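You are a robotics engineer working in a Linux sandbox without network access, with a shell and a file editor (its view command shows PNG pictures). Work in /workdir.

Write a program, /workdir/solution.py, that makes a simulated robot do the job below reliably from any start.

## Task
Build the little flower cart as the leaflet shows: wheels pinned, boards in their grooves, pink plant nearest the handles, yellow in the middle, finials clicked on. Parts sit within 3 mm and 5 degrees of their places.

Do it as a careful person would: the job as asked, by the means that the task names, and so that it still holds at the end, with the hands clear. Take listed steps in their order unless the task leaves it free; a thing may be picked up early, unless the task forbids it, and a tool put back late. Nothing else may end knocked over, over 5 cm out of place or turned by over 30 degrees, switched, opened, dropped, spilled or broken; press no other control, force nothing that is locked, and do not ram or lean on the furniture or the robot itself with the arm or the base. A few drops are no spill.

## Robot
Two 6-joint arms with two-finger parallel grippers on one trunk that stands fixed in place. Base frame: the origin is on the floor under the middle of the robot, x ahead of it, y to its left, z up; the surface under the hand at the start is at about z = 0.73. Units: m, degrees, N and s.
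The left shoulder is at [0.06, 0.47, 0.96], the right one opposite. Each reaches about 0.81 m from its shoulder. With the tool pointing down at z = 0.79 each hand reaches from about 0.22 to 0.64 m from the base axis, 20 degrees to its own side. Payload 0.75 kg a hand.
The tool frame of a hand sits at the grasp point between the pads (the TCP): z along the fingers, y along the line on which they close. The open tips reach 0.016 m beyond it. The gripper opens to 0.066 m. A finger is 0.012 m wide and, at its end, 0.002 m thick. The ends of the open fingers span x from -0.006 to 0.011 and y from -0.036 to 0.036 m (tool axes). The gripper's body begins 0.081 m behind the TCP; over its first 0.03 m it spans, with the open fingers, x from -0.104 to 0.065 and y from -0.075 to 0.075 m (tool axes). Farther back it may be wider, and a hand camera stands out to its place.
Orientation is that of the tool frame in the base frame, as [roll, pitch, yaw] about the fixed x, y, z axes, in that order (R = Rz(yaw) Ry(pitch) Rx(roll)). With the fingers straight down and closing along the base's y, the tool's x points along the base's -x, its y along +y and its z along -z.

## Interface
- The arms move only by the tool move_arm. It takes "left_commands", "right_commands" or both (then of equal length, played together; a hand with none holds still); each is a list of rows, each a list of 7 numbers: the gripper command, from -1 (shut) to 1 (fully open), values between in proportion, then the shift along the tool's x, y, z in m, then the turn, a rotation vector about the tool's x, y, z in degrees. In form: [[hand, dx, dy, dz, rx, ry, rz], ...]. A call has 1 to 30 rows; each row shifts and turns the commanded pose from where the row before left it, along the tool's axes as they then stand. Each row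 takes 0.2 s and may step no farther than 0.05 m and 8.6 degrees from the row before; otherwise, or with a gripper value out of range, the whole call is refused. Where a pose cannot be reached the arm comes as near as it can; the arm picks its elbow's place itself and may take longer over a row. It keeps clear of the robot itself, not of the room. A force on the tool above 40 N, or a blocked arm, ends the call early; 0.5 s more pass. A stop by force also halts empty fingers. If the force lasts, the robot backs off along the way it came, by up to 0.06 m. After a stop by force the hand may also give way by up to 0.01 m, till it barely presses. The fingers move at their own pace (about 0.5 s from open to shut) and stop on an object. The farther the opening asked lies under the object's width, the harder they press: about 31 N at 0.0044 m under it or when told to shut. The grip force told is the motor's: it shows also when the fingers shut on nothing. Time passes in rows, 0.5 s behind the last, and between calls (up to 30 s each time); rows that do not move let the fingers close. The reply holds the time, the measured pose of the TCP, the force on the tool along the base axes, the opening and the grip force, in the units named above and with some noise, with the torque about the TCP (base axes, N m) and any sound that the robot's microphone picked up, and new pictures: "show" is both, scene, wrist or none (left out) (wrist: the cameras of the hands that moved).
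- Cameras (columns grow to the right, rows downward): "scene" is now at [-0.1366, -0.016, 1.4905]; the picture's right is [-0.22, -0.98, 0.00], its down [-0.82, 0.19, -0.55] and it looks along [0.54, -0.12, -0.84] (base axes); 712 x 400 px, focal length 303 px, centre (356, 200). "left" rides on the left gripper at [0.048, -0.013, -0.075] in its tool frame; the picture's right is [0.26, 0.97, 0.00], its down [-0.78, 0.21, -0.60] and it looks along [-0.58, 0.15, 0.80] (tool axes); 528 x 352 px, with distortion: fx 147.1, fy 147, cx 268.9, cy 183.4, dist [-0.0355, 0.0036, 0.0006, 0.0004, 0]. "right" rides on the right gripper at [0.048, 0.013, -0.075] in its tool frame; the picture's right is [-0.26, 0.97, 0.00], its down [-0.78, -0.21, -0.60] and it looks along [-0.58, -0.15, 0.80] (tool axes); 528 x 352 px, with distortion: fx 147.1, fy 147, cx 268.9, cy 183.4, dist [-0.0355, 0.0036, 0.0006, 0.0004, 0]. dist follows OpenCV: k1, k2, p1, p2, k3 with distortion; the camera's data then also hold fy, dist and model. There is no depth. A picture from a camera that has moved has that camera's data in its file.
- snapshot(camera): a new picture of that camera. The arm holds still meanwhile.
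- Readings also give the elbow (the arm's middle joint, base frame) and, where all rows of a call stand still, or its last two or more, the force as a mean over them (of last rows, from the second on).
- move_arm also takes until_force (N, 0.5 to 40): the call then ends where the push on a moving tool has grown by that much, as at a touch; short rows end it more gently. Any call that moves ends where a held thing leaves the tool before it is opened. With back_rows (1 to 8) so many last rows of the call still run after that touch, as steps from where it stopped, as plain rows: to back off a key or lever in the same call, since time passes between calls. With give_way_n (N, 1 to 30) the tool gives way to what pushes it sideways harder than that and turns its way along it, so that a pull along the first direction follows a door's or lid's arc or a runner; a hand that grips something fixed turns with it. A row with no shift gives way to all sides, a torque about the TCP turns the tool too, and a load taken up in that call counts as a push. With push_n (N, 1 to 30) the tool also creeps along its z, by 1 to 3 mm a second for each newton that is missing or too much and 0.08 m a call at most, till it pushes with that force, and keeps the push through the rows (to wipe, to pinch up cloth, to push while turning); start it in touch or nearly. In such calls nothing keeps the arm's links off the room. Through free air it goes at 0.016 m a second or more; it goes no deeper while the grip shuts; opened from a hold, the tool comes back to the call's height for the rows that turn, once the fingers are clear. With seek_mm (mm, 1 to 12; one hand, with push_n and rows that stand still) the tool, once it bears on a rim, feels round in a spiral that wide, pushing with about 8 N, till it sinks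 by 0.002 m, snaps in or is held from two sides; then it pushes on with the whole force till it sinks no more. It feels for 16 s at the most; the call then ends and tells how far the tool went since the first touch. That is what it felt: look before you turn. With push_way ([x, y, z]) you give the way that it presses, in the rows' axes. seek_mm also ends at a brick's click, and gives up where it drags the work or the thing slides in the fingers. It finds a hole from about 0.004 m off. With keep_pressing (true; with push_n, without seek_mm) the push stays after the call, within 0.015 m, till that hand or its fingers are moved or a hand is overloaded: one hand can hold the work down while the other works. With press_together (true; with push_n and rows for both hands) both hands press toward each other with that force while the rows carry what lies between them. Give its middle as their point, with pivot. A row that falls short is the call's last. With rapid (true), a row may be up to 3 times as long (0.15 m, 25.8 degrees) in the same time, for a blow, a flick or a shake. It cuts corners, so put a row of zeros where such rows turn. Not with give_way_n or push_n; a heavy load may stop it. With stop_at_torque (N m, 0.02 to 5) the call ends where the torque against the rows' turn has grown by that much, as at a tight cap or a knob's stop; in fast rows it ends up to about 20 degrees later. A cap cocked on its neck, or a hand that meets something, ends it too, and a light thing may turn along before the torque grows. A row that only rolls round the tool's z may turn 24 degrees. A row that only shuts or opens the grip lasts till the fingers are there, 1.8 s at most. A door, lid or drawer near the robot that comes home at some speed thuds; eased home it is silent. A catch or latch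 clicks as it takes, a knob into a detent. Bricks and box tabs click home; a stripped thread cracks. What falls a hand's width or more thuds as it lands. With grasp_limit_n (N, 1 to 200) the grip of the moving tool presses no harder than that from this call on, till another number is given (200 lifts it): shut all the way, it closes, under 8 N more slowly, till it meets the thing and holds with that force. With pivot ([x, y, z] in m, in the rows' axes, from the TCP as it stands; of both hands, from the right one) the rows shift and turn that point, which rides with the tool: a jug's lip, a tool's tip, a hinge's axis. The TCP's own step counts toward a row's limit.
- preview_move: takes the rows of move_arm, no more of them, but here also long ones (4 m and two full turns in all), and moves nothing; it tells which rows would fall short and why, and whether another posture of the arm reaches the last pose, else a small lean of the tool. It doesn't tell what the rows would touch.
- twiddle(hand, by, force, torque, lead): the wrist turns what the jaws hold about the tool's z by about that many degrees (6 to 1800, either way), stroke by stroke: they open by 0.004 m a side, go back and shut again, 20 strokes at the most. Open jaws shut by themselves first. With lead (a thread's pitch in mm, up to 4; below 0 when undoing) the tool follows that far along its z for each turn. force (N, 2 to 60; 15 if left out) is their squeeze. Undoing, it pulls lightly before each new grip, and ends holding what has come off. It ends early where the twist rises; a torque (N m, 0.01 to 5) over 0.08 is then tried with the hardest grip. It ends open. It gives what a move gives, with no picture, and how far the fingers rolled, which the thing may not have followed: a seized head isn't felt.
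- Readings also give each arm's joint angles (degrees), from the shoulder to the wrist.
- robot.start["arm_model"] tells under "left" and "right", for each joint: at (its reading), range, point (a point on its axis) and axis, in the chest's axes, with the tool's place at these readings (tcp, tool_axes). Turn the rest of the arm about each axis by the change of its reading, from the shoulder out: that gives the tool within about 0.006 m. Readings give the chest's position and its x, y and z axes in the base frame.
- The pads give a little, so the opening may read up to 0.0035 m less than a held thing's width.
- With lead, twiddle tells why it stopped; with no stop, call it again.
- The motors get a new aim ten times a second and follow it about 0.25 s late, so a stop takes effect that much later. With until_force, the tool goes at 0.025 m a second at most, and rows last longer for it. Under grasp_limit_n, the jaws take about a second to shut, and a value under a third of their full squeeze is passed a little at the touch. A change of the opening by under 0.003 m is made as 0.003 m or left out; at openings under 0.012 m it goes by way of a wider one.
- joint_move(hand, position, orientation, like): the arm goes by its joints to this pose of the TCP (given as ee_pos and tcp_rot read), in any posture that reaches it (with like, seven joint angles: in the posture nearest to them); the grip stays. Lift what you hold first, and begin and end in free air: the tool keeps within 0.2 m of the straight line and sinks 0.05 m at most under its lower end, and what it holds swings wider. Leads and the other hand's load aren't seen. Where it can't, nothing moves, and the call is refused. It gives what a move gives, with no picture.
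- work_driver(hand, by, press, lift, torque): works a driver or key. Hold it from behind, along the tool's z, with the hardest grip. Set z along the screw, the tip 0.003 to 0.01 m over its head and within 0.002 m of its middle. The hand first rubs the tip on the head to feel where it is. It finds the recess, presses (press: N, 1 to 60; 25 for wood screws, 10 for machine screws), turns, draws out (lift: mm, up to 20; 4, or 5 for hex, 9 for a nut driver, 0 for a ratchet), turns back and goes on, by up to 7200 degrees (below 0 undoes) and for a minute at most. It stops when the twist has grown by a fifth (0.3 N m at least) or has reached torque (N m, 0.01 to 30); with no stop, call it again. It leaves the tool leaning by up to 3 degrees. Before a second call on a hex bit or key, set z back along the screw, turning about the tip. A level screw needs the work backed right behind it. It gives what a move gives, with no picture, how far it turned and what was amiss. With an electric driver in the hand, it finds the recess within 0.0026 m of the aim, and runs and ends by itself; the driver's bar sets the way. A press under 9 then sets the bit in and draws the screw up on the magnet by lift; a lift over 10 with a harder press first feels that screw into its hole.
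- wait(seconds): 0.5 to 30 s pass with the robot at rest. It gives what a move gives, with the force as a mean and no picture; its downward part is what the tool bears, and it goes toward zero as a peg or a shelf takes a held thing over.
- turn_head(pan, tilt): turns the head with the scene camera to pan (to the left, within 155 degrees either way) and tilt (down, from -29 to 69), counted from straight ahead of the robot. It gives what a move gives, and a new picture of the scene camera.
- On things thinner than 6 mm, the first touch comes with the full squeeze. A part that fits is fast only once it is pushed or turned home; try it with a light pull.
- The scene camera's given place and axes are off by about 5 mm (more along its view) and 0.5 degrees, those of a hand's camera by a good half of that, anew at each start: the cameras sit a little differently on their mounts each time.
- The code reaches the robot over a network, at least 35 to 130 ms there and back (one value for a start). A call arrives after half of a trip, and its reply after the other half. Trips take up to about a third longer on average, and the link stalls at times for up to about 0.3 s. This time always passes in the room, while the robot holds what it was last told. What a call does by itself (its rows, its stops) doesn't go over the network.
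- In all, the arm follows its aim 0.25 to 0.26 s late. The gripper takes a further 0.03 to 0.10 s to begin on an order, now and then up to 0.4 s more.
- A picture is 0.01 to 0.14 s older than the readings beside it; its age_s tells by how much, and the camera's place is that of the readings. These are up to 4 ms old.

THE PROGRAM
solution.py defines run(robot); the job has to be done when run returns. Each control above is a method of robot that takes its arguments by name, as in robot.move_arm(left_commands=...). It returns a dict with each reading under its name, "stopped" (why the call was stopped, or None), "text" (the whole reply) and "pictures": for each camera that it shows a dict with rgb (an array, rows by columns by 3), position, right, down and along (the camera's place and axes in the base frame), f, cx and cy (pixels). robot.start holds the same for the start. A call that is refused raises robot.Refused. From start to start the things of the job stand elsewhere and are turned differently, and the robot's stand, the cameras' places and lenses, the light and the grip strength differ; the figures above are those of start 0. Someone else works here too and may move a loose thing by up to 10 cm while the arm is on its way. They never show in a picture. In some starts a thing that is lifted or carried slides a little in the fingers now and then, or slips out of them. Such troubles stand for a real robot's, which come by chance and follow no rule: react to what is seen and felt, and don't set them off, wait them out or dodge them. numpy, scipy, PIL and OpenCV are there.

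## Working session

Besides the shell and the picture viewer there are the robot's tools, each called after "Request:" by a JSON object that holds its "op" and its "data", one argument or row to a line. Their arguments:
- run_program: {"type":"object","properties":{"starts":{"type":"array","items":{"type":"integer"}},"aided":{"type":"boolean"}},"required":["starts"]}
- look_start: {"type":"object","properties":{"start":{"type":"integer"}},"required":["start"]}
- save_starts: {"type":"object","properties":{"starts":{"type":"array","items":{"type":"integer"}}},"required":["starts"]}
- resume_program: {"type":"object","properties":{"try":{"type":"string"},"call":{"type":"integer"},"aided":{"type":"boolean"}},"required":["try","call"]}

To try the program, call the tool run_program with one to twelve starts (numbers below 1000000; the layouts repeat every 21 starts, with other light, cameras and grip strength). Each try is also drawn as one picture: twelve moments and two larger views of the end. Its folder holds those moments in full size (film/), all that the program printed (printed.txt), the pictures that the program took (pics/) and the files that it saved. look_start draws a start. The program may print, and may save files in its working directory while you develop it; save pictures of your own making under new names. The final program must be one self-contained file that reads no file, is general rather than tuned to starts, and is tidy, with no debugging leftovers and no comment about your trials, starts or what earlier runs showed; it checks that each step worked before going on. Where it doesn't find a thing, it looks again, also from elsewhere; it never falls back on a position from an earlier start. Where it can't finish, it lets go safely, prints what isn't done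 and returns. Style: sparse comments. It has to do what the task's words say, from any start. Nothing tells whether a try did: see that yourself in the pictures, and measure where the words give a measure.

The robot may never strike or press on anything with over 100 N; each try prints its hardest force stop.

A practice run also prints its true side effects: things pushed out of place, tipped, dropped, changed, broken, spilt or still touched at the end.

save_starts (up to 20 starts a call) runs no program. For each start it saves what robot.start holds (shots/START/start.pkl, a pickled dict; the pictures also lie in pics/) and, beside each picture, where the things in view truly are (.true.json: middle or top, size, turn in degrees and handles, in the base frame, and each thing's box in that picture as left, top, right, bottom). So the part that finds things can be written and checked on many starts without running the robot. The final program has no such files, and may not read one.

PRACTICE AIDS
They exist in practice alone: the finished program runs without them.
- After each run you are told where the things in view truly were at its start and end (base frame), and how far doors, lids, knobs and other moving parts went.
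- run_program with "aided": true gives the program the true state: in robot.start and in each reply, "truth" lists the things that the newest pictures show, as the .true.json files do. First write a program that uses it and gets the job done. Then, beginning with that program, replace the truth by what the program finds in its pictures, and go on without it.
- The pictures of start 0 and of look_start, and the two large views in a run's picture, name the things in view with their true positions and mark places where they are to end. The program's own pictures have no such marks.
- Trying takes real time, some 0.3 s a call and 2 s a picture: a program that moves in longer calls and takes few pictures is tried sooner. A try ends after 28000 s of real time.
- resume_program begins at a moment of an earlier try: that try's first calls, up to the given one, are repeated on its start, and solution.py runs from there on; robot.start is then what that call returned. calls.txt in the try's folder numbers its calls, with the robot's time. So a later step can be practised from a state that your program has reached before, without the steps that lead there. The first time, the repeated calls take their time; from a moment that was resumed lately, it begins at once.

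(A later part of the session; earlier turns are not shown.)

```bash
cd /workdir; grep -n "SOUND\|STEP 1[4-9]\|RECOVER\|STOP" runs/047_start112/log.txt | cut -c1-140 | head -30; awk '/STEP 15/,0' runs/047_start112/log.txt | grep -v "^  @" | cut -c1-150 | head -64
```

```text
354:#1276 1635s STEP 14 cpu 160
377:#1355 1746s STEP 15 cpu 172
402:#1425 1852s STEP 16 cpu 186
428:#1528 1989s STEP 17 cpu 196
430:#1542 2013s SOUND ['heard: snap']
447:#1581 2050s SOUND ['heard: snap']
452:#1595 2062s RECOVER a finial has not clicked
470:#1663 2158s RECOVER a finial has not clicked
488:#1730 2254s RECOVER a finial has not clicked
506:#1799 2352s RECOVER a finial has not clicked
524:#1866 2447s RECOVER a finial has not clicked
542:#1933 2543s RECOVER a finial has not clicked
560:#2001 2639s RECOVER a finial has not clicked
578:#2068 2733s RECOVER a finial has not clicked
596:#2136 2829s RECOVER a finial has not clicked
614:#2204 2925s RECOVER a finial has not clicked
632:#2273 3021s RECOVER a finial has not clicked
#1355 1746s STEP 15 cpu 172
#1363 1759s find finial [437.0 537.2 738.6 | 0.0 81.0 5.8]
#1363 1759s TAKE finial left cost 2.2 g2 skew 0 [437.0 537.2 738.6 | 0.0 81.0 5.8] tilt 33 48
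#1377 1777s gap 16.7
#1389 1809s watch 2 160
#1393 1812s measure [[-1.,-1.7,5.7]] doubt 0.97
#1399 1817s measure [[0.1,0.5,4.]] doubt 0.78
#1407 1824s touch [[-0.3,-0.,-5.]] 
#1412 1829s touch [[0.4,0.1,-6.9]] 
#1425 1852s RELEASED finial [[0.4,0.1,1.1]] [-108.8 0.1 61.4 | -0.1 0.0 10.0]
#1425 1852s STEP 16 cpu 186
#1426 1852s TAKE finial left cost 0.3 g20 skew 0 [639.6 394.3 738.6 | 0.0 81.0 32.5] tilt 10 1
#1439 1872s gap 16.3
#1470 1905s TAKE finial left cost 1.8 g3 skew 0 [322.1 240.7 738.6 | 0.0 81.0 -0.1] tilt 41 40
#1483 1921s gap 16.3
#1495 1951s watch 2 127
#1499 1954s measure [[0.2,-1.6,2.7]] doubt 0.93
#1506 1960s measure [[-0.5,0.3,4.7]] doubt 0.77
#1515 1968s touch [[-0.1,-0.,-5.9]] 
#1528 1989s RELEASED finial [[-0.1,-0.,2.1]] [109.1 0.3 61.5 | 0.1 -0.1 30.0]
#1528 1989s STEP 17 cpu 196
#1542 2013s SOUND ['heard: snap']
#1553 2023s press l 3 [-0.6,1.,-1.] [2.0, -1.7, 8.7] 13.3
#1555 2024s press l 6 [-0.8,1.4,-1.] [5.5, -5.8, 11.8] 13.3
#1557 2026s press l 9 [-0.6,1.4,-1.] [0.8, -2.0, 12.4] 13.3
#1559 2028s press l 12 [-0.7,1.2,-0.9] [1.1, -0.7, 12.8] 13.3
#1561 2030s press l 15 [-0.4,1.2,-0.9] [1.6, -2.7, 17.0] 13.3
#1563 2032s press l 18 [-0.5,1.1,-0.9] [-0.2, 1.8, 16.4] 13.3
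#1565 2034s press l 21 [-0.8,1.4,-0.8] [4.0, -4.1, 21.9] 13.3
#1567 2036s press l 24 [-0.3,0.9,-0.8] [-2.7, 1.1, 19.2] 13.3
#1569 2038s press l 27 [-0.3,0.9,-0.7] [0.3, -1.9, 22.2] 13.3
#1571 2040s press r 3 [-0.5,-0.1,0.9] [4.5, 5.5, 10.8] 13.3
#1573 2042s press r 6 [-0.5,-0.,1.] [3.5, 5.1, 11.7] 13.3
#1575 2044s press r 9 [-0.8,0.4,1.] [0.9, 2.1, 10.1] 13.3
#1577 2046s press r 12 [-1.,0.5,1.2] [2.7, 2.4, 13.1] 13.3
#1579 2048s press r 15 [-0.5,0.9,1.4] [-3.7, -3.4, 13.0] 13.3
#1581 2050s SOUND ['heard: snap']
#1581 2050s press r 18 [-0.5,0.7,2.9] [-1.3, -1.4, 13.0] 13.9
#1583 2052s press r 0 [-0.1,0.8,2.2] [-0.8, -0.3, -0.5] 13.6
#1589 2057s press l 0 [0.5,0.4,-1.3] [1.4, -2.8, 1.9] 12.9
#1595 2062s RECOVER a finial has not clicked
#1632 2128s press l 3 [-0.5,0.2,1.2] [6.3, -6.0, 9.1] 13.3
#1634 2130s press l 6 [-0.5,0.2,1.4] [4.9, -5.1, 10.2] 13.3
#1636 2133s press l 9 [-0.7,-0.4,-1.5] [0.5, -0.1, 10.6] 12.9
#1638 2135s press l 12 [-1.2,-0.2,-1.2] [4.1, -3.3, 15.0] 12.9
#1640 2136s press l 15 [-1.,-0.2,-1.2] [-0.9, 1.7, 14.8] 12.9
#1642 2138s press l 18 [-1.1,-0.1,-1.1] [2.5, -1.7, 18.9] 12.9
#1644 2140s press l 21 [-1.4,-0.1,-1.1] [4.1, -3.7, 21.1] 12.9
#1646 2142s press l 24 [-0.8,0.,-1.] [1.9, -2.5, 24.1] 12.9
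#1648 2144s press l 27 [-0.8,0.,-1.] [1.8, -0.8, 24.5] 12.9
#1650 2146s press r 3 [-0.3,1.7,0.5] [1.7, 0.3, 5.9] 12.9
#1652 2148s press r 0 [-0.2,2.2,0.8] [1.7, 1.0, 0.3] 12.9
#1658 2154s press l 0 [-0.4,-0.5,-1.7] [-0.7, 0.7, 0.1] 12.9
#1663 2158s RECOVER a finial has not clicked
#1699 2224s press l 3 [-0.5,-0.2,0.7] [3.1, -1.7, 8.0] 12.9
#1701 2226s press l 6 [-0.7,0.2,1.1] [2.3, -1.3, 8.6] 12.9
#1703 2228s press l 9 [-1.3,-0.6,1.2] [-1.3, 0.4, 7.0] 13.3
#1705 2230s press l 12 [-0.4,-1.,1.6] [2.2, -1.2, 11.1] 13.3
#1707 2231s press l 15 [-0.5,-0.8,1.8] [1.6, -1.7, 14.1] 13.3
#1709 2234s press l 18 [0.,-1.1,1.9] [-1.5, 0.9, 14.2] 13.3
#1711 2236s press l 21 [-0.1,-1.,1.9] [0.4, -1.1, 17.6] 13.3
#1713 2238s press l 24 [-0.5,-0.9,2.] [-2.5, 4.2, 17.8] 13.6
#1715 2240s press l 27 [-0.3,-0.8,2.1] [0.8, -1.2, 21.1] 13.6
#1717 2242s press r 3 [-0.3,-0.5,1.] [-0.6, -0.4, 5.4] 12.9
```

```bash
cd /workdir; for s in 113 114 119; do echo == $s; grep -v "^  @" runs/047_start$s/log.txt | grep -B6 -A5 "RECOVER" | cut -c1-170; done; grep -l EXC runs/047*/log.txt
```

```text
== 113
#40 114s STEP 1 cpu 28
#44 127s TAKE chassis left cost 0.2 g7 skew 0 [470.5 70.6 730.0 | 0.0 -0.0 33.9] tilt 0 0
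#58 151s gap 17.8
#90 181s TAKE chassis right cost 0.3 g2 skew 0 [408.5 33.2 730.0 | 0.0 -0.0 -30.5] tilt 15 15
#107 217s gap 17.9
#113 222s STOP stopped (right hand): the held thing left the tool; the commanded pose is now the measured one
#113 222s RECOVER right arm: stopped (right hand): the held thing left the tool; the commanded pose is now the measured one
#121 240s TRUTH cart chassis [385.,46.,777.] -41.0
#121 240s find chassis [400.6 30.1 730.0 | 0.0 0.0 -41.0]
#135 282s TAKE chassis right cost 0.3 g16 skew 0 [400.9 30.6 730.0 | 0.0 -0.0 -41.0] tilt 15 15
#148 297s gap 17.9
#179 325s STEP 2 cpu 42
--
#906 1186s RELEASED side board [[0.1,0.1,1.3],[0.1,0.3,0.5]] [0.1 42.5 75.0 | 0.0 0.1 -0.0]
#906 1186s STEP 9 cpu 112
#907 1186s find board rack [417.2 630.2 730.0 | 0.0 0.0 93.0]
#907 1186s TAKE pink plant right cost 0.2 g2 skew 0 [509.8 -244.6 730.0 | 0.0 -0.0 -0.5] tilt 15 15
#917 1214s TRUTH pink potted plant [451.,-221.,766.] -179.0
#917 1214s find pink plant [449.9 -223.2 730.0 | -0.0 0.0 5.9]
#917 1214s RECOVER the pink plant is not where it was
#923 1230s find board rack [561.8 376.1 730.0 | 0.0 -0.0 -93.6]
#924 1230s TAKE pink plant right cost 0.3 g2 skew 0 [449.9 -223.2 730.0 | -0.0 0.0 5.9] tilt 15 15
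#938 1252s gap 44.7
#951 1278s watch 2 168
#955 1281s measure [[-2.4,2.4,45.1]] doubt 0.66
== 114
#513 813s touch [[-0.1,-1.1,-4.1]] 
#521 820s touch [[-0.7,-0.8,-18.3]] 
#536 842s RELEASED linch pin [[-0.7,-0.8,0.7]] [40.1 -80.7 44.9 | -0.3 -0.2 -90.0]
#536 842s STEP 5 cpu 209
#537 842s TAKE linch pin right cost 10.4 g34 skew 0 [663.7 -223.0 735.7 | -179.8 90.0 -97.6] tilt 20 10
#550 890s gap 15.8
#556 895s RECOVER missed the linch pin
#569 928s find linch pin [666.4 -232.0 735.7 | 179.8 90.0 -94.3]
#569 928s TAKE linch pin right cost 7.2 g33 skew 0 [666.4 -232.0 735.7 | 179.8 90.0 -94.3] tilt 20 0
#582 975s gap 33.7
#614 1013s TAKE linch pin right cost 4.7 g1 skew 0 [361.5 -283.3 735.7 | -160.1 -90.0 0.0] tilt 34 56
#627 1031s gap 10.6
--
#1467 2056s touch [[0.,-0.3,-5.3]] 
#1475 2063s touch [[-0.3,-0.2,-23.5]] 
#1490 2088s RELEASED pole [[-0.3,-0.2,0.5]] [108.9 0.1 56.0 | -0.0 0.1 140.0]
#1490 2088s STEP 14 cpu 407
#1491 2088s TAKE canopy left cost 3.3 g214 skew -14 [671.3 180.0 730.1 | 0.0 -0.0 89.8] tilt 20 15
#1501 2113s TRUTH striped canopy [656.,135.,754.] -91.0
#1501 2113s RECOVER the canopy is not where it was
#1514 2144s find canopy [657.9 131.6 730.0 | 0.0 0.0 89.0]
#1514 2144s TAKE canopy left cost 3.4 g130 skew -14 [657.9 131.6 730.0 | 0.0 0.0 89.0] tilt 33 30
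#1527 2163s gap 18.8
#1540 2192s watch 2 182
#1544 2195s measure [[-0.3,-1.9,9.9],[-0.4,-3.9,5.]] doubt 1.22
== 119
#554 780s touch [[0.1,-0.3,-4.9]] 
#561 785s touch [[0.3,-0.2,-18.6]] 
#574 806s RELEASED linch pin [[0.3,-0.2,0.4]] [40.2 -80.6 44.8 | -0.6 -0.6 -90.0]
#574 806s STEP 5 cpu 243
#575 806s TAKE linch pin right cost 12.2 g50 skew 0 [673.9 -156.4 735.7 | 0.3 90.0 79.5] tilt 37 37
#588 852s gap 10.4
#594 858s RECOVER missed the linch pin
#607 888s find linch pin [672.1 -151.5 735.7 | 178.0 90.0 -142.1]
#607 888s TAKE linch pin right cost 5.8 g27 skew 0 [672.1 -151.5 735.7 | 178.0 90.0 -142.1] tilt 32 32
#621 937s gap 10.4
#644 961s TAKE linch pin right cost 0.8 g21 skew 0 [280.9 -199.5 735.7 | -180.0 -90.0 -160.2] tilt 2 2
#659 1006s gap 10.4
#686 1033s TAKE linch pin right cost 4.7 g1 skew 0 [379.8 -299.2 735.7 | 120.2 -90.0 0.0] tilt 34 56
#692 1049s TRUTH pink potted plant [357.,-213.,766.] -22.0
#692 1049s find pink plant [355.8 -213.8 730.0 | -0.0 0.0 -0.6]
#692 1049s RECOVER the pink plant is not where it was
#703 1074s find linch pin [379.5 -299.9 735.7 | -179.9 90.0 120.3]
#703 1074s TAKE linch pin right cost 4.5 g1 skew 0 [379.5 -299.9 735.7 | -179.9 90.0 120.3] tilt 34 56
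#717 1095s gap 10.4
#729 1125s watch 2 122
#733 1128s measure [[-1.5,0.9,10.9]] doubt 0.89
```

```bash
cd /workdir && wc -l dev/*.py && cat dev/70_job.py
```

```text
   104 dev/10_math.py
   279 dev/20_solid.py
   200 dev/25_edges.py
    87 dev/30_shapes.py
   102 dev/40_world.py
   243 dev/45_search.py
   280 dev/50_arm.py
   359 dev/55_plan.py
   377 dev/60_eyes.py
   162 dev/65_fit.py
   496 dev/70_job.py
    41 dev/ba.py
    33 dev/base0.py
    49 dev/base1.py
    11 dev/build.py
    21 dev/dryall.py
    23 dev/dryho.py
     7 dev/ed.py
    44 dev/h_drop.py
    35 dev/ident.py
    40 dev/kin.py
     9 dev/lay.py
    11 dev/leaf.py
    40 dev/lib.py
    47 dev/mc.py
    13 dev/mcrack.py
    12 dev/mont.py
   115 dev/off.py
   186 dev/old_edges.py
   228 dev/old_solid.py
    14 dev/ov.py
    15 dev/p0.py
    22 dev/pinfind.py
    27 dev/pinset.py
    34 dev/pintest.py
    20 dev/plot.py
    71 dev/shapes0.py
    27 dev/sm.py
    42 dev/small.py
    13 dev/small2.py
    12 dev/small3.py
     8 dev/t1.py
    20 dev/t10.py
    14 dev/t2.py
    14 dev/t3.py
    38 dev/t4.py
     9 dev/t5.py
     7 dev/t50.py
    18 dev/t6.py
    46 dev/t7.py
    30 dev/t8.py
    47 dev/t9.py
     6 dev/w.py
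    31 dev/why.py
   188 dev/wrap.py
    21 dev/zoom.py
  4448 total


# ---------------------------------------------------------------- the job

HANDED = ('wheel', 'side board', 'tail board', 'pole', 'canopy')  # passed from hand to hand if they lie the wrong way


class Job(Eyes):
    def __init__(self, robot):
        super().__init__(robot)
        self.station, self.attempt, self.checked, self.tugged = None, None, False, np.zeros(3)

    def source(self, part):
        if part.held():
            return InHand(part.parent)
        out = EZ * 0.02
        if part.parent in self.racks:
            out[2] += part.parent.shape.high[2] + TABLE - put(part.pose(), part.shape.hull)[:, 2].min()
        elif part.parent:
            slot = min((s for s in self.slots if s.name == part.name),
                       key=lambda s: np.linalg.norm(self.slot_site(part, s).T - part.pose(), axis=0)[3])
            out = self.slot_site(part, slot).out
        return Site(part, part.pose(), out, True)

    def zone(self, T):
        """The room that the cart and the work on it take up."""
        return Shape([box(UNKNOWN, (-168, 128), (-62, 62), (0, 100)), box(UNKNOWN, (-10, 90), (-130, 130), (0, 100))]), T

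    def reserved(self):
        return [self.zone(self.cart.pose())] if self.cart.found() else []

    @staticmethod
    def spots(part, bodies, count):
        """Bare places on the table that are easy to reach, with their costs."""
        points = np.c_[lattice(np.arange(24, 58, 2), np.arange(-40, 50, 2)) / 100, np.full(17 * 45, TABLE + 0.01)]
        room = np.min([shape.distance(put(inv(T), points)) for shape, T in bodies], 0) - min(part.shape.radius, 0.06)
        handy = (0.33, 0.25), (0.33, -0.25), (0.22, 0)
        cost = np.min([(np.linalg.norm(points[:, :2] - spot, axis=1) / 0.12) ** 2 for spot in handy], 0)
        cost += (np.minimum(room - 0.04, 0) / 0.02) ** 2
        cost[room < 0.005] = np.inf
        if part.held():
            cost[np.linalg.norm(points - part.parent.shoulder, axis=1) > 0.7] = np.inf
        spots = []
        while len(spots) < count and cost.min() < np.inf:
            spots.append((cost.min(), points[cost.argmin()] * (1, 1, 0)))
            cost[np.linalg.norm(points - points[cost.argmin()], axis=1) < 0.07] = np.inf
        return spots

    def resting_sites(self, part, rests, keep_free, count):
        """Poses for a part on the table, as (cost, site to put it, site to take it again)."""
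        def clear(points):
            return gaps(bodies, np.r_[points, points * (1, 1, 0) + EZ * TABLE], 0).min() > 0.012

        bodies, outline = Room(self.arms[0], [part], keep_free, True).bodies, skin(part.shape, 0.02, 0)[:, :3]
        return [(cost + rest.cost, Site(part, T, EZ * 0.025), Site(part, T, EZ * 0.02, True))
                for cost, spot in self.spots(part, bodies, count) for rest in rests if rest.cost < FALLEN
                for T in pose(spot) @ rest.poses(part.shape, 20) if part.shape.radius < 0.06 or clear(put(T, outline))]

    def slot_site(self, part, slot):
        cart = self.cart.pose()
        return Site(part, cart @ slot.T, cart[:3, :3] @ slot.out * (slot.depth + slot.clear), slot=slot)

    @staticmethod
    def heed(sight):
        if sight.moved:
            raise Trouble(f'the {sight.moved[0].name} is not where it was')

    def grip(self, move):
        """Closes the fingers on a part; returns the pose of the tool that was aimed at."""
        arm, part, grasp = move.arm, move.part, move.grasp
        base = part.parent if isinstance(part.parent, Part) else part

        def aim(back):
            return part.pose() @ move.turns[0] @ grasp.T @ pose((0, 0, -back))

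        self.attempt = part, aim(0)[:3, :3]
        if not part.held():
            self.park(self.other(arm))
        arm.jaws(grasp.opening)
        self.go(arm, arm.reach(aim(grasp.back)))
        for back in (grasp.back - 0.02, 0):
            base.loosen(ON_TABLE / 8)
            sight = self.look(arm, part)
            if sight.presence(part) < (-0.1 if any(t.rides_on(base) for t in sight.found) else 0.4):
                part.inspected = base.inspected = False
                raise Trouble(f'the {part.name} is not where it was')
            self.heed(sight)
            if Room(arm, [part], (), True).clearance([arm.postures(aim(0))], PALM_BEADS) < -0.008:
                raise Trouble(f'the hand has no room at the {part.name}')
            arm.glide(aim(back))
        arm.grasp = grasp
        arm.jaws(grasp.width - 0.002 if part in self.racks else 0)
        if not max(grasp.width - SQUEEZE, SHUT) < arm.gap < grasp.width + 0.003 + abs(grasp.skew) * 0.0003:
            self.let_go(arm)
            part.inspected = False
            raise Trouble(f'missed the {part.name}')
        return aim(0)

    def take(self, move):
        arm, part, holder, aim = move.arm, move.part, move.part.parent, self.grip(move)
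        d = offset(pose(PAD), inv(arm.pose()) @ aim @ pose(PAD)) * (1, 0, 1, 0, 1, 0)
        part.set(arm, nudged(pose(PAD), d) @ pose(-PAD) @ inv(move.grasp.held), sigmas((1, 0.3, 0.8), (1.5, 3, 1.5)), PAD)
        arm.load, arm.mishaps, part.awry = part, 0, False
        arm.servo.weigh(0.2 + 10 * part.shape.radius)
        for slot in self.slots:
            slot.part = None if slot.part is part else slot.part
        if holder in self.arms:
            self.let_go(holder)
            self.park(holder)
        elif holder:
            holder.loosen(ON_TABLE / 5)
        arm.glide(shifted(arm.pose(), move.source.out), 0.008, holder is None)

    def let_go(self, arm):
        arm.load = None
        arm.servo.weigh(0.02)
        arm.jaws(arm.grasp.opening)
        arm.glide(arm.pose() @ pose((0, 0, -arm.grasp.back)))

    def set_down(self, arm, goal):
        part = arm.load
        sight = self.look(arm, part)
        if part is not self.cart and not part.awry:
            self.heed(sight)
        for height in (*np.arange(0.022, 0.009, -0.003)[:5 * part.awry], 0.007, 0.004, 0.0015, -0.001):
            tool = shifted(goal, EZ * height) @ inv(part.T)
            arm.glide(tool, 0.008, height > 0.005 and not part.awry)
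            if arm.miss(tool, PAD)[2] < -0.002:
                break
        part.set(None, shifted(goal, (part.pose() - goal)[:3, 3] * (1, 1, 0)), ON_TABLE / 3)
        self.let_go(arm)
        self.look(arm, part)
        if part.awry:
            part.lose()

    def carry(self, move):
        if move.arm.load is None:
            self.take(move)
        goal = move.target.T @ move.turns[1]
        self.go(move.arm, move.arm.reach(shifted(goal, move.target.out) @ inv(move.part.T)))
        return goal

    def best(self, routes):
        moves = cheapest(self.arms, routes)
        if moves is None:
            raise Trouble(f'no hand can get at the {routes[0][1][0][0].part.name}' if routes else 'the table is full')
        return moves[0]

    def set_aside(self, part, keep_free):
        """Puts a part down on a bare spot: as it can lie or, if the hold on it does not allow that, as it hangs."""
        def routes(rests):
            return [(cost, [(source, site)]) for cost, site, _ in self.resting_sites(part, rests, keep_free, 10)]

        self.inspect(part)
        source, rests = self.source(part), part.kind.rests
        if part.held() and not cheapest(self.arms, routes(rests)):
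            part.awry, rests = True, [Rest(ry(tilt) @ part.T[:3, :3], 360) for tilt in (180, 150, 210, 138, 222)]
        move = self.best(routes(rests))
        self.set_down(move.arm, self.carry(move))

    def cart_ways(self, station):
        """Ways for the chassis to the station, turning either way round, early, late or all along."""
        T = self.cart.pose()
        d, turning = offset(T, station)[:3], wrap(heading(station[:3, 0]) - heading(T[:3, 0]))
        for by, early in itertools.product((turning, turning - 360 * np.sign(turning)), (1, 0.3, 3)):
            if abs(by) < 215:
                steps = np.linspace(0, 1, 3 + int(abs(by) / 7 + np.linalg.norm(d) * 40))
                yield abs(by) * DEG + (early != 1) / 4, [pose(T[:3, 3] + d * k ** early, rz(by * k) @ T[:3, :3]) for k in steps]

    def large(self, besides):
        things = [t for t in self.world.solids() if t.shape.radius > 0.09 and t.parent is None and t is not besides]
        return [(t.shape, t.pose()) for t in things] + [(shape, pose()) for shape in self.world.strangers]

    def in_the_way(self, keep_free):
        return [part for part in self.loose() if part.found() and part.shape.radius < 0.09
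                and gaps(keep_free, part.middle()[None], part.shape.radius)[0] < 0.005]

    def choose_station(self):
        """The way, past the racks and the canopy, to where both hands can work on the cart."""
        fixed = self.large(self.cart)
        outline, zone, best = skin(CHASSIS, 0.03, 0)[:, :3], skin(self.zone(None)[0], 0.03, 0)[:, :3], (np.inf, None)
        xs, ys, yaws = (0.35, 0.365, 0.38), (0, -0.01, 0.01, -0.02, 0.02, -0.04), (-90, -80, -100, -70, -110)
        for x, y, yaw in itertools.product(xs, ys, yaws):
            T = pose((x, y, TABLE), rz(yaw))
            for cost, way in self.cart_ways(T):
                cost += ((x - 0.35) / 0.02) ** 2 + (y / 0.025) ** 2 + ((yaw + 90) / 12) ** 2
                if cost < best[0]:
                    points = np.concatenate([put(U, outline) for U in way[1:]] + [put(T, zone)])
                    cost += (max(0.012 - gaps(fixed, points, 0).min(), 0) / 0.004) ** 2
                    best = min(best, (cost, way), key=lambda option: option[0])
        return best[1]

    def bring_cart(self):
        """Sets aside what stands in the way and shifts the chassis, just above the table, to where it is built."""
        self.overview()
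        self.inspect(self.cart)
        way = self.choose_station()
        keep_free = [(CHASSIS, T) for T in way] + [self.zone(way[-1])]
        for part in self.in_the_way(keep_free):
            self.set_aside(part, keep_free)
        turning = sum(abs(offset(A, B)[5]) for A, B in zip(way, way[1:]))
        for leg in np.array_split(np.array(way[1:]), 1 + int(turning / DEG / 105)):
            lift = EZ * 0.005
            move = self.best([(0, [(Site(self.cart, self.cart.pose(), lift, True), Site(self.cart, leg[-1], lift))])])
            self.take(move)
            for T in leg:
                move.arm.glide(shifted(T, lift) @ inv(self.cart.T), 0.02)
            self.set_down(move.arm, leg[-1])
        self.station = way[-1]

    def routes(self, parts, slot):
        """The ways to the slot: straight there, or with a new hold after a stop on the table or in the other pin hole."""
        routes, holes = [], [s for s in self.slots if s is not slot and s.name == slot.name == 'linch pin' and not s.filled()]
        for part in parts:
            source, target = self.source(part), self.slot_site(part, slot)
            routes.append((0, [(source, target)]))
            if part.name not in HANDED:
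                stops = self.resting_sites(part, part.kind.rests, self.reserved(), 8)
                routes += [(4 + cost, [(source, down), (up, target)]) for cost, down, up in stops]
                for hole in (self.slot_site(part, s) for s in holes):
                    routes.append((8, [(source, hole), (hole, target)]))
                    routes += [(12 + cost, [(source, down), (up, hole), (hole, target)]) for cost, down, up in stops]
        return routes

    def hand_over(self, part, slot):
        """Picks up a part that lies the wrong way and holds it out to the other hand; returns that hand's move."""
        if not part.held():
            source = self.source(part)
            self.take(self.best([(0, [(source, source)])]))
        giver, target, routes = part.parent, self.slot_site(part, slot), []
        for bearing, tilt, roll in itertools.product((60, 90, 120), (35, 50, 65), range(0, 360, 30)):
            tool = pose((0.38, 0, 1.02), rz(-bearing * np.sign(giver.shoulder[1])) @ ry(180 - tilt) @ rz(roll))
            if giver.strain(tool) < 10:
                routes.append((giver.strain(tool), [(Site(part, tool @ part.T, EZ * 0.005, True, giver=giver), target)]))
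        move = self.best(routes)
        self.park(move.arm)
        self.go(giver, giver.reach(move.source.T @ inv(part.T)))
        part.unsettle()
        self.look(giver, part)
        return move

    def drag(self, part, goal):
        """The ways to drag a large thing: held itself, or towed by a pole that stands in it if it will follow in line."""
        by, handles = offset(part.T, goal)[:3], [(0, part)]
        for pole in self.parts:
            if pole.parent is part and pole.name == 'pole':
                line = unit(offset(part.T, pole.pose())[:3])
                handles += [(6, pole)] * bool(by @ line > 0 and np.linalg.norm(cross(by, line)) < 0.018)
        return [(cost, [(Site(handle, handle.pose(), DRAGGED, True), Site(handle, shifted(handle.pose(), by), DRAGGED, True))])
                for cost, handle in handles]

    def crowding(self, part, goal, sparing):
        """The room that a large thing sweeps on its way to a goal, and the small things in it."""
        swept = [(part.shape, T) for T in np.linspace(part.T, goal, 4)[1:]]
        return swept, [other for other in self.in_the_way(swept) if other is not sparing]

    def tug(self, part, goal, sparing=None):
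        """Drags a large thing over the table."""
        swept, others = self.crowding(part, goal, sparing)
        for other in others:
            self.set_aside(other, swept + self.reserved())
        by, move = offset(part.pose(), goal)[:3], self.best(self.drag(part, goal))
        self.grip(move)
        before = part.T
        move.arm.glide(shifted(move.arm.pose(), by + DRAGGED), 0.008, False)
        part.set(None, shifted(before, by), ON_TABLE / 2)
        self.let_go(move.arm)
        self.look(move.arm, part)
        if part in self.racks:
            self.tugged = self.tugged + offset(before, part.T)[:3]

    def tugs(self, part, sparing):
        """The places that a large thing can be dragged to, with their costs."""
        around = self.large(part) + self.reserved() * (part is not self.cart)
        around += [(sparing.shape, sparing.pose())] * (sparing.parent is None and sparing is not part)
        outline = skin(part.shape, 0.01, 0)[:, :3]
        least = min(gaps(around, put(part.T, outline), 0).min(), 0.004)
        for R in ROUND[::3]:
            for length in (0.025, 0.05, 0.075, 0.1):
                goal = shifted(part.T, R[:, 0] * length)
                if gaps(around, put(goal, outline), 0).min() < least:
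                    break
                yield 0.5 + 4 * (part is self.cart) + length / 0.04 + 1.5 * len(self.crowding(part, goal, sparing)[1]), goal

    def access(self, part, other=None, T=None):
        """How hard a part is to get at, or would be with another thing at T."""
        other = other or self.head
        kept, other.T = other.T, T
        source = self.source(part)
        moves = cheapest(self.arms, [(0, [(source, source)])], 10 + 2 * part.kind.costs.max())
        other.T = kept
        return moves[0].cost if moves else 99

    def clear_way(self, part):
        """Helps the hands get at a part: sets aside a small thing, or drags a large one. Returns whether it did."""
        options, rack = [(self.access(part) - 4.5, None)], self.racks[0]
        if options[0][0] < 1:
            return False
        keep_free = self.reserved() + [(Shape([Ball(UNKNOWN, (0, 0, 0), 120)]), pose(part.middle()))]
        on_top = part.parent is None and put(part.T, part.shape.hull)[:, 2].min() > TABLE + 0.012
        for other in self.parts + [rack]:
            if not other.found() or np.linalg.norm(other.middle() - part.middle()) > other.shape.radius + 0.12:
                continue
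            if other is not part and other.shape.radius < 0.06 and other.parent in (None, rack):
                options.append((self.access(part, other), functools.partial(self.set_aside, other, keep_free)))
            elif other in (rack, self.canopy, self.cart) and other.parent is None and not on_top:
                for cost, goal in sorted(self.tugs(other, part), key=lambda tug: tug[0]):
                    bound = min(option[0] for option in options)
                    cost += self.access(part, other, goal) if cost < bound else 0
                    if cost < bound and cheapest(self.arms, self.drag(other, goal)):
                        options.append((cost, functools.partial(self.tug, other, goal, part)))
        action = min(options, key=lambda option: option[0])[1]
        if action:
            action()
            part.inspected &= not part.awry
        return bool(action)

    def put_rack_back(self):
        self.inspect(self.racks[0])
        self.tug(self.racks[0], shifted(self.racks[0].T, -self.tugged))
        self.checked = False

    def fill(self, slot):
        self.glance()
        self.inspect(self.cart)
        slot.part = None
        for _ in range(8):
            fixed = [s.part for s in self.slots if s.filled() and (s is not self.slots[3] or slot is not self.slots[2])]
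            parts = [p for p in self.parts if p.name == slot.name and p not in fixed]
            parts = [p for p in parts if p.held()] or [p for p in parts if p.rides_on(self.cart)] or parts
            for part in parts:
                self.inspect(part)
            part = parts[0]
            if not part.held():
                part = min(parts, key=self.access)
                if self.clear_way(part):
                    continue
            moves = cheapest(self.arms, self.routes(parts, slot))
            if not moves and part.name not in HANDED:
                self.set_aside(part, self.reserved())
                continue
            move = moves[0] if moves else self.hand_over(part, slot)
            goal = self.carry(move)
            if move.target.slot:
                return Fitting(self, move.arm, move.target.slot, move.turns[1]).run()
            self.set_down(move.arm, goal)
        raise Trouble(f'no good hold on the {slot.name}')

    def straddle(self, arm, finial):
        """Sets the slightly parted fingertips on a finial, with the bulk of the hand turned away from the other one."""
        def tool(R, height):
            return pose(finial.pose()[:3, 3] + EZ * (0.0095 + height), R) @ pose(-PAD)

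        outward = unit(finial.pose()[:2, 3] - self.canopy.pose()[:2, 3])
        R = min((R @ ry(180) for R in ROUND), key=lambda R: arm.strain(tool(R, 0.03)) + 3 * max(R[:2, 0] @ outward, 0))
        arm.jaws(0.013)
        self.go(arm, arm.reach(tool(R, 0.03)))
        for height in (0.01, 0.002):
            self.cart.loosen(ON_TABLE / 10)
            sight = self.look(arm, finial)
            if self.canopy not in sight.found or finial not in sight.found and sight.presence(finial) < 0:
                raise Trouble('a finial is not where it was')
            arm.glide(tool(R, height))
        return arm.reach(tool(R, 0))

    def click_finials(self):
        """Presses the finials till they snap. The rear one is held down meanwhile, or the cart would tip."""
        slots = self.slots[-2:]
        arms = sorted(self.arms, key=lambda arm: np.linalg.norm(slots[0].part.middle() - arm.shoulder))
        postures = [self.straddle(arm, slot.part) for arm, slot in zip(arms, slots)]
        for arm, posture, slot in zip(arms, postures, slots):
            snaps = self.world.snaps
            for newtons in range(3, 30, 3):
                if slot is slots[1] and 0.7 * newtons > holding:
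                    holding += 3
                    arms[0].press(postures[0], holding)
                arm.press(posture, newtons)
                arm.call('wait', seconds=0.5)
                slot.fast |= self.world.snaps > snaps
                if slot.fast:
                    break
            if slot is slots[0]:
                holding = newtons
        for arm, posture in zip(arms[::-1], postures[::-1]):
            with contextlib.suppress(Halted):
                arm.press(posture, 0)
            with contextlib.suppress(Halted):
                arm.jaws(0.03)
            arm.glide(shifted(arm.tool(posture), EZ * 0.03), free=False)
        if not all(slot.fast for slot in slots):
            raise Trouble('a finial has not clicked')

    def check(self):
        """Looks at the finished cart from both sides; a part that is plainly missing is fitted anew.

        The plants are in the shade by now, and were seen in place before.
        """
        evidence = np.zeros(len(self.slots))
        for side in self.cart.pose()[:3, 1] * [[1], [-1]]:
            sight = self.peer(put(self.cart.pose(), (0.02, 0, 0.08)), near=0.2, side=1.2 * side)
            if not sight or not any(part.rides_on(self.cart) for part in sight.found):
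                self.cart.inspected = False
                raise Trouble('the cart is not where it was')
            evidence += [sight.presence(slot.part) for slot in self.slots]
        for slot in itertools.compress(self.slots, evidence < -0.2):
            if 'plant' not in slot.name and not self.sits(slot.part, slot.part.parent, slot.part.T, -0.3):
                raise Trouble(f'a {slot.name} has come off')
        self.park_both()
        self.checked = True

    def astray(self):
        """Whether the cart has to be brought to its station, and can still be held by its tray."""
        if self.station is None or not self.cart.found():
            return True
        off = offset(self.station, self.cart.pose())
        return (np.linalg.norm(off[:2]) > 0.03 or abs(off[5]) > 15 * DEG) and not self.slots[7].filled()

    def undone(self):
        """What is left to do, in order, as (words, action)."""
        if not self.surveyed:
            yield 'finding the parts', self.survey
        if self.astray():
            yield 'bringing the chassis within reach', self.bring_cart
        for slot in self.slots:
            if not slot.filled():
                yield f'fitting a {slot.name}', functools.partial(self.fill, slot)
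        if not all(slot.fast for slot in self.slots[-2:]):
            yield 'clicking the finials on', self.click_finials
        if np.linalg.norm(self.tugged) > 0.03:
            yield 'putting the wheel rack back', self.put_rack_back
        if not self.checked:
            yield 'the last check', self.check

    def recover(self):
        """Takes the hands away from the work and finds out how things stand."""
        for arm in self.arms:
            arm.call('wait', seconds=1)
            with contextlib.suppress(Trouble):
                if arm.load:
                    arm.check_hold()
            if arm.load is self.cart:
                T = self.cart.pose()
                self.set_down(arm, pose((*T[:2, 3], TABLE), rz(heading(T[:3, 0]))))
            if arm.pose()[2, 3] < TABLE + 0.27 and Room(arm).clearance([arm.posture()], arm.beads()) < 0.004:
                with contextlib.suppress(Trouble):
                    arm.glide(shifted(arm.pose(), EZ * 0.03) if arm.load else arm.pose() @ pose((0, 0, -0.03)), free=False)
        for arm in self.arms:
            arm.mishaps += 1
            if arm.load and (arm.load.awry or arm.mishaps > 2):
                arm.load.awry = True
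                arm.load.set(arm, inv(arm.grasp.held), sigmas(1, 1), PAD)
                self.park(self.other(arm))
                self.set_aside(arm.load, self.reserved())
        for part in self.loose():
            part.inspected &= part.shape.radius > 0.03
        self.overview()
        wanted = [slot.name for slot in self.slots if not slot.filled() and not self.astray()][:1]
        for arm in self.arms:
            if arm.load and arm.load.name not in wanted:
                self.set_aside(arm.load, self.reserved())

    def build(self):
        failures, told, troubled = collections.Counter(), set(), False
        while max(failures.values(), default=0) < 12:
            words, action = next(self.undone(), ('', None))
            if action is None:
                return
            try:
                self.attempt = None
                (self.recover if troubled and self.surveyed else action)()
                troubled = False
            except Exception as trouble:
                if str(trouble) not in told:
                    print(f'Trouble with {words}: {trouble}')
                told.add(str(trouble))
                if self.attempt:
                    self.attempt[0].shunned.append(self.attempt[1])
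                failures[words], troubled = failures[words] + (4 if isinstance(trouble, Missing) else 1), True

    def give_up(self):
        """Sets down what the hands hold and takes them away."""
        for arm in self.arms:
                if arm.load:
                    self.set_aside(arm.load, [])
                self.park(arm)


def run(robot):
    job = Job(robot)
    job.build()
    left = [words for words, _ in job.undone()]
    if left:
        job.give_up()
    print('Not done: ' + ', '.join(left) if left else 'The flower cart is built.')
```

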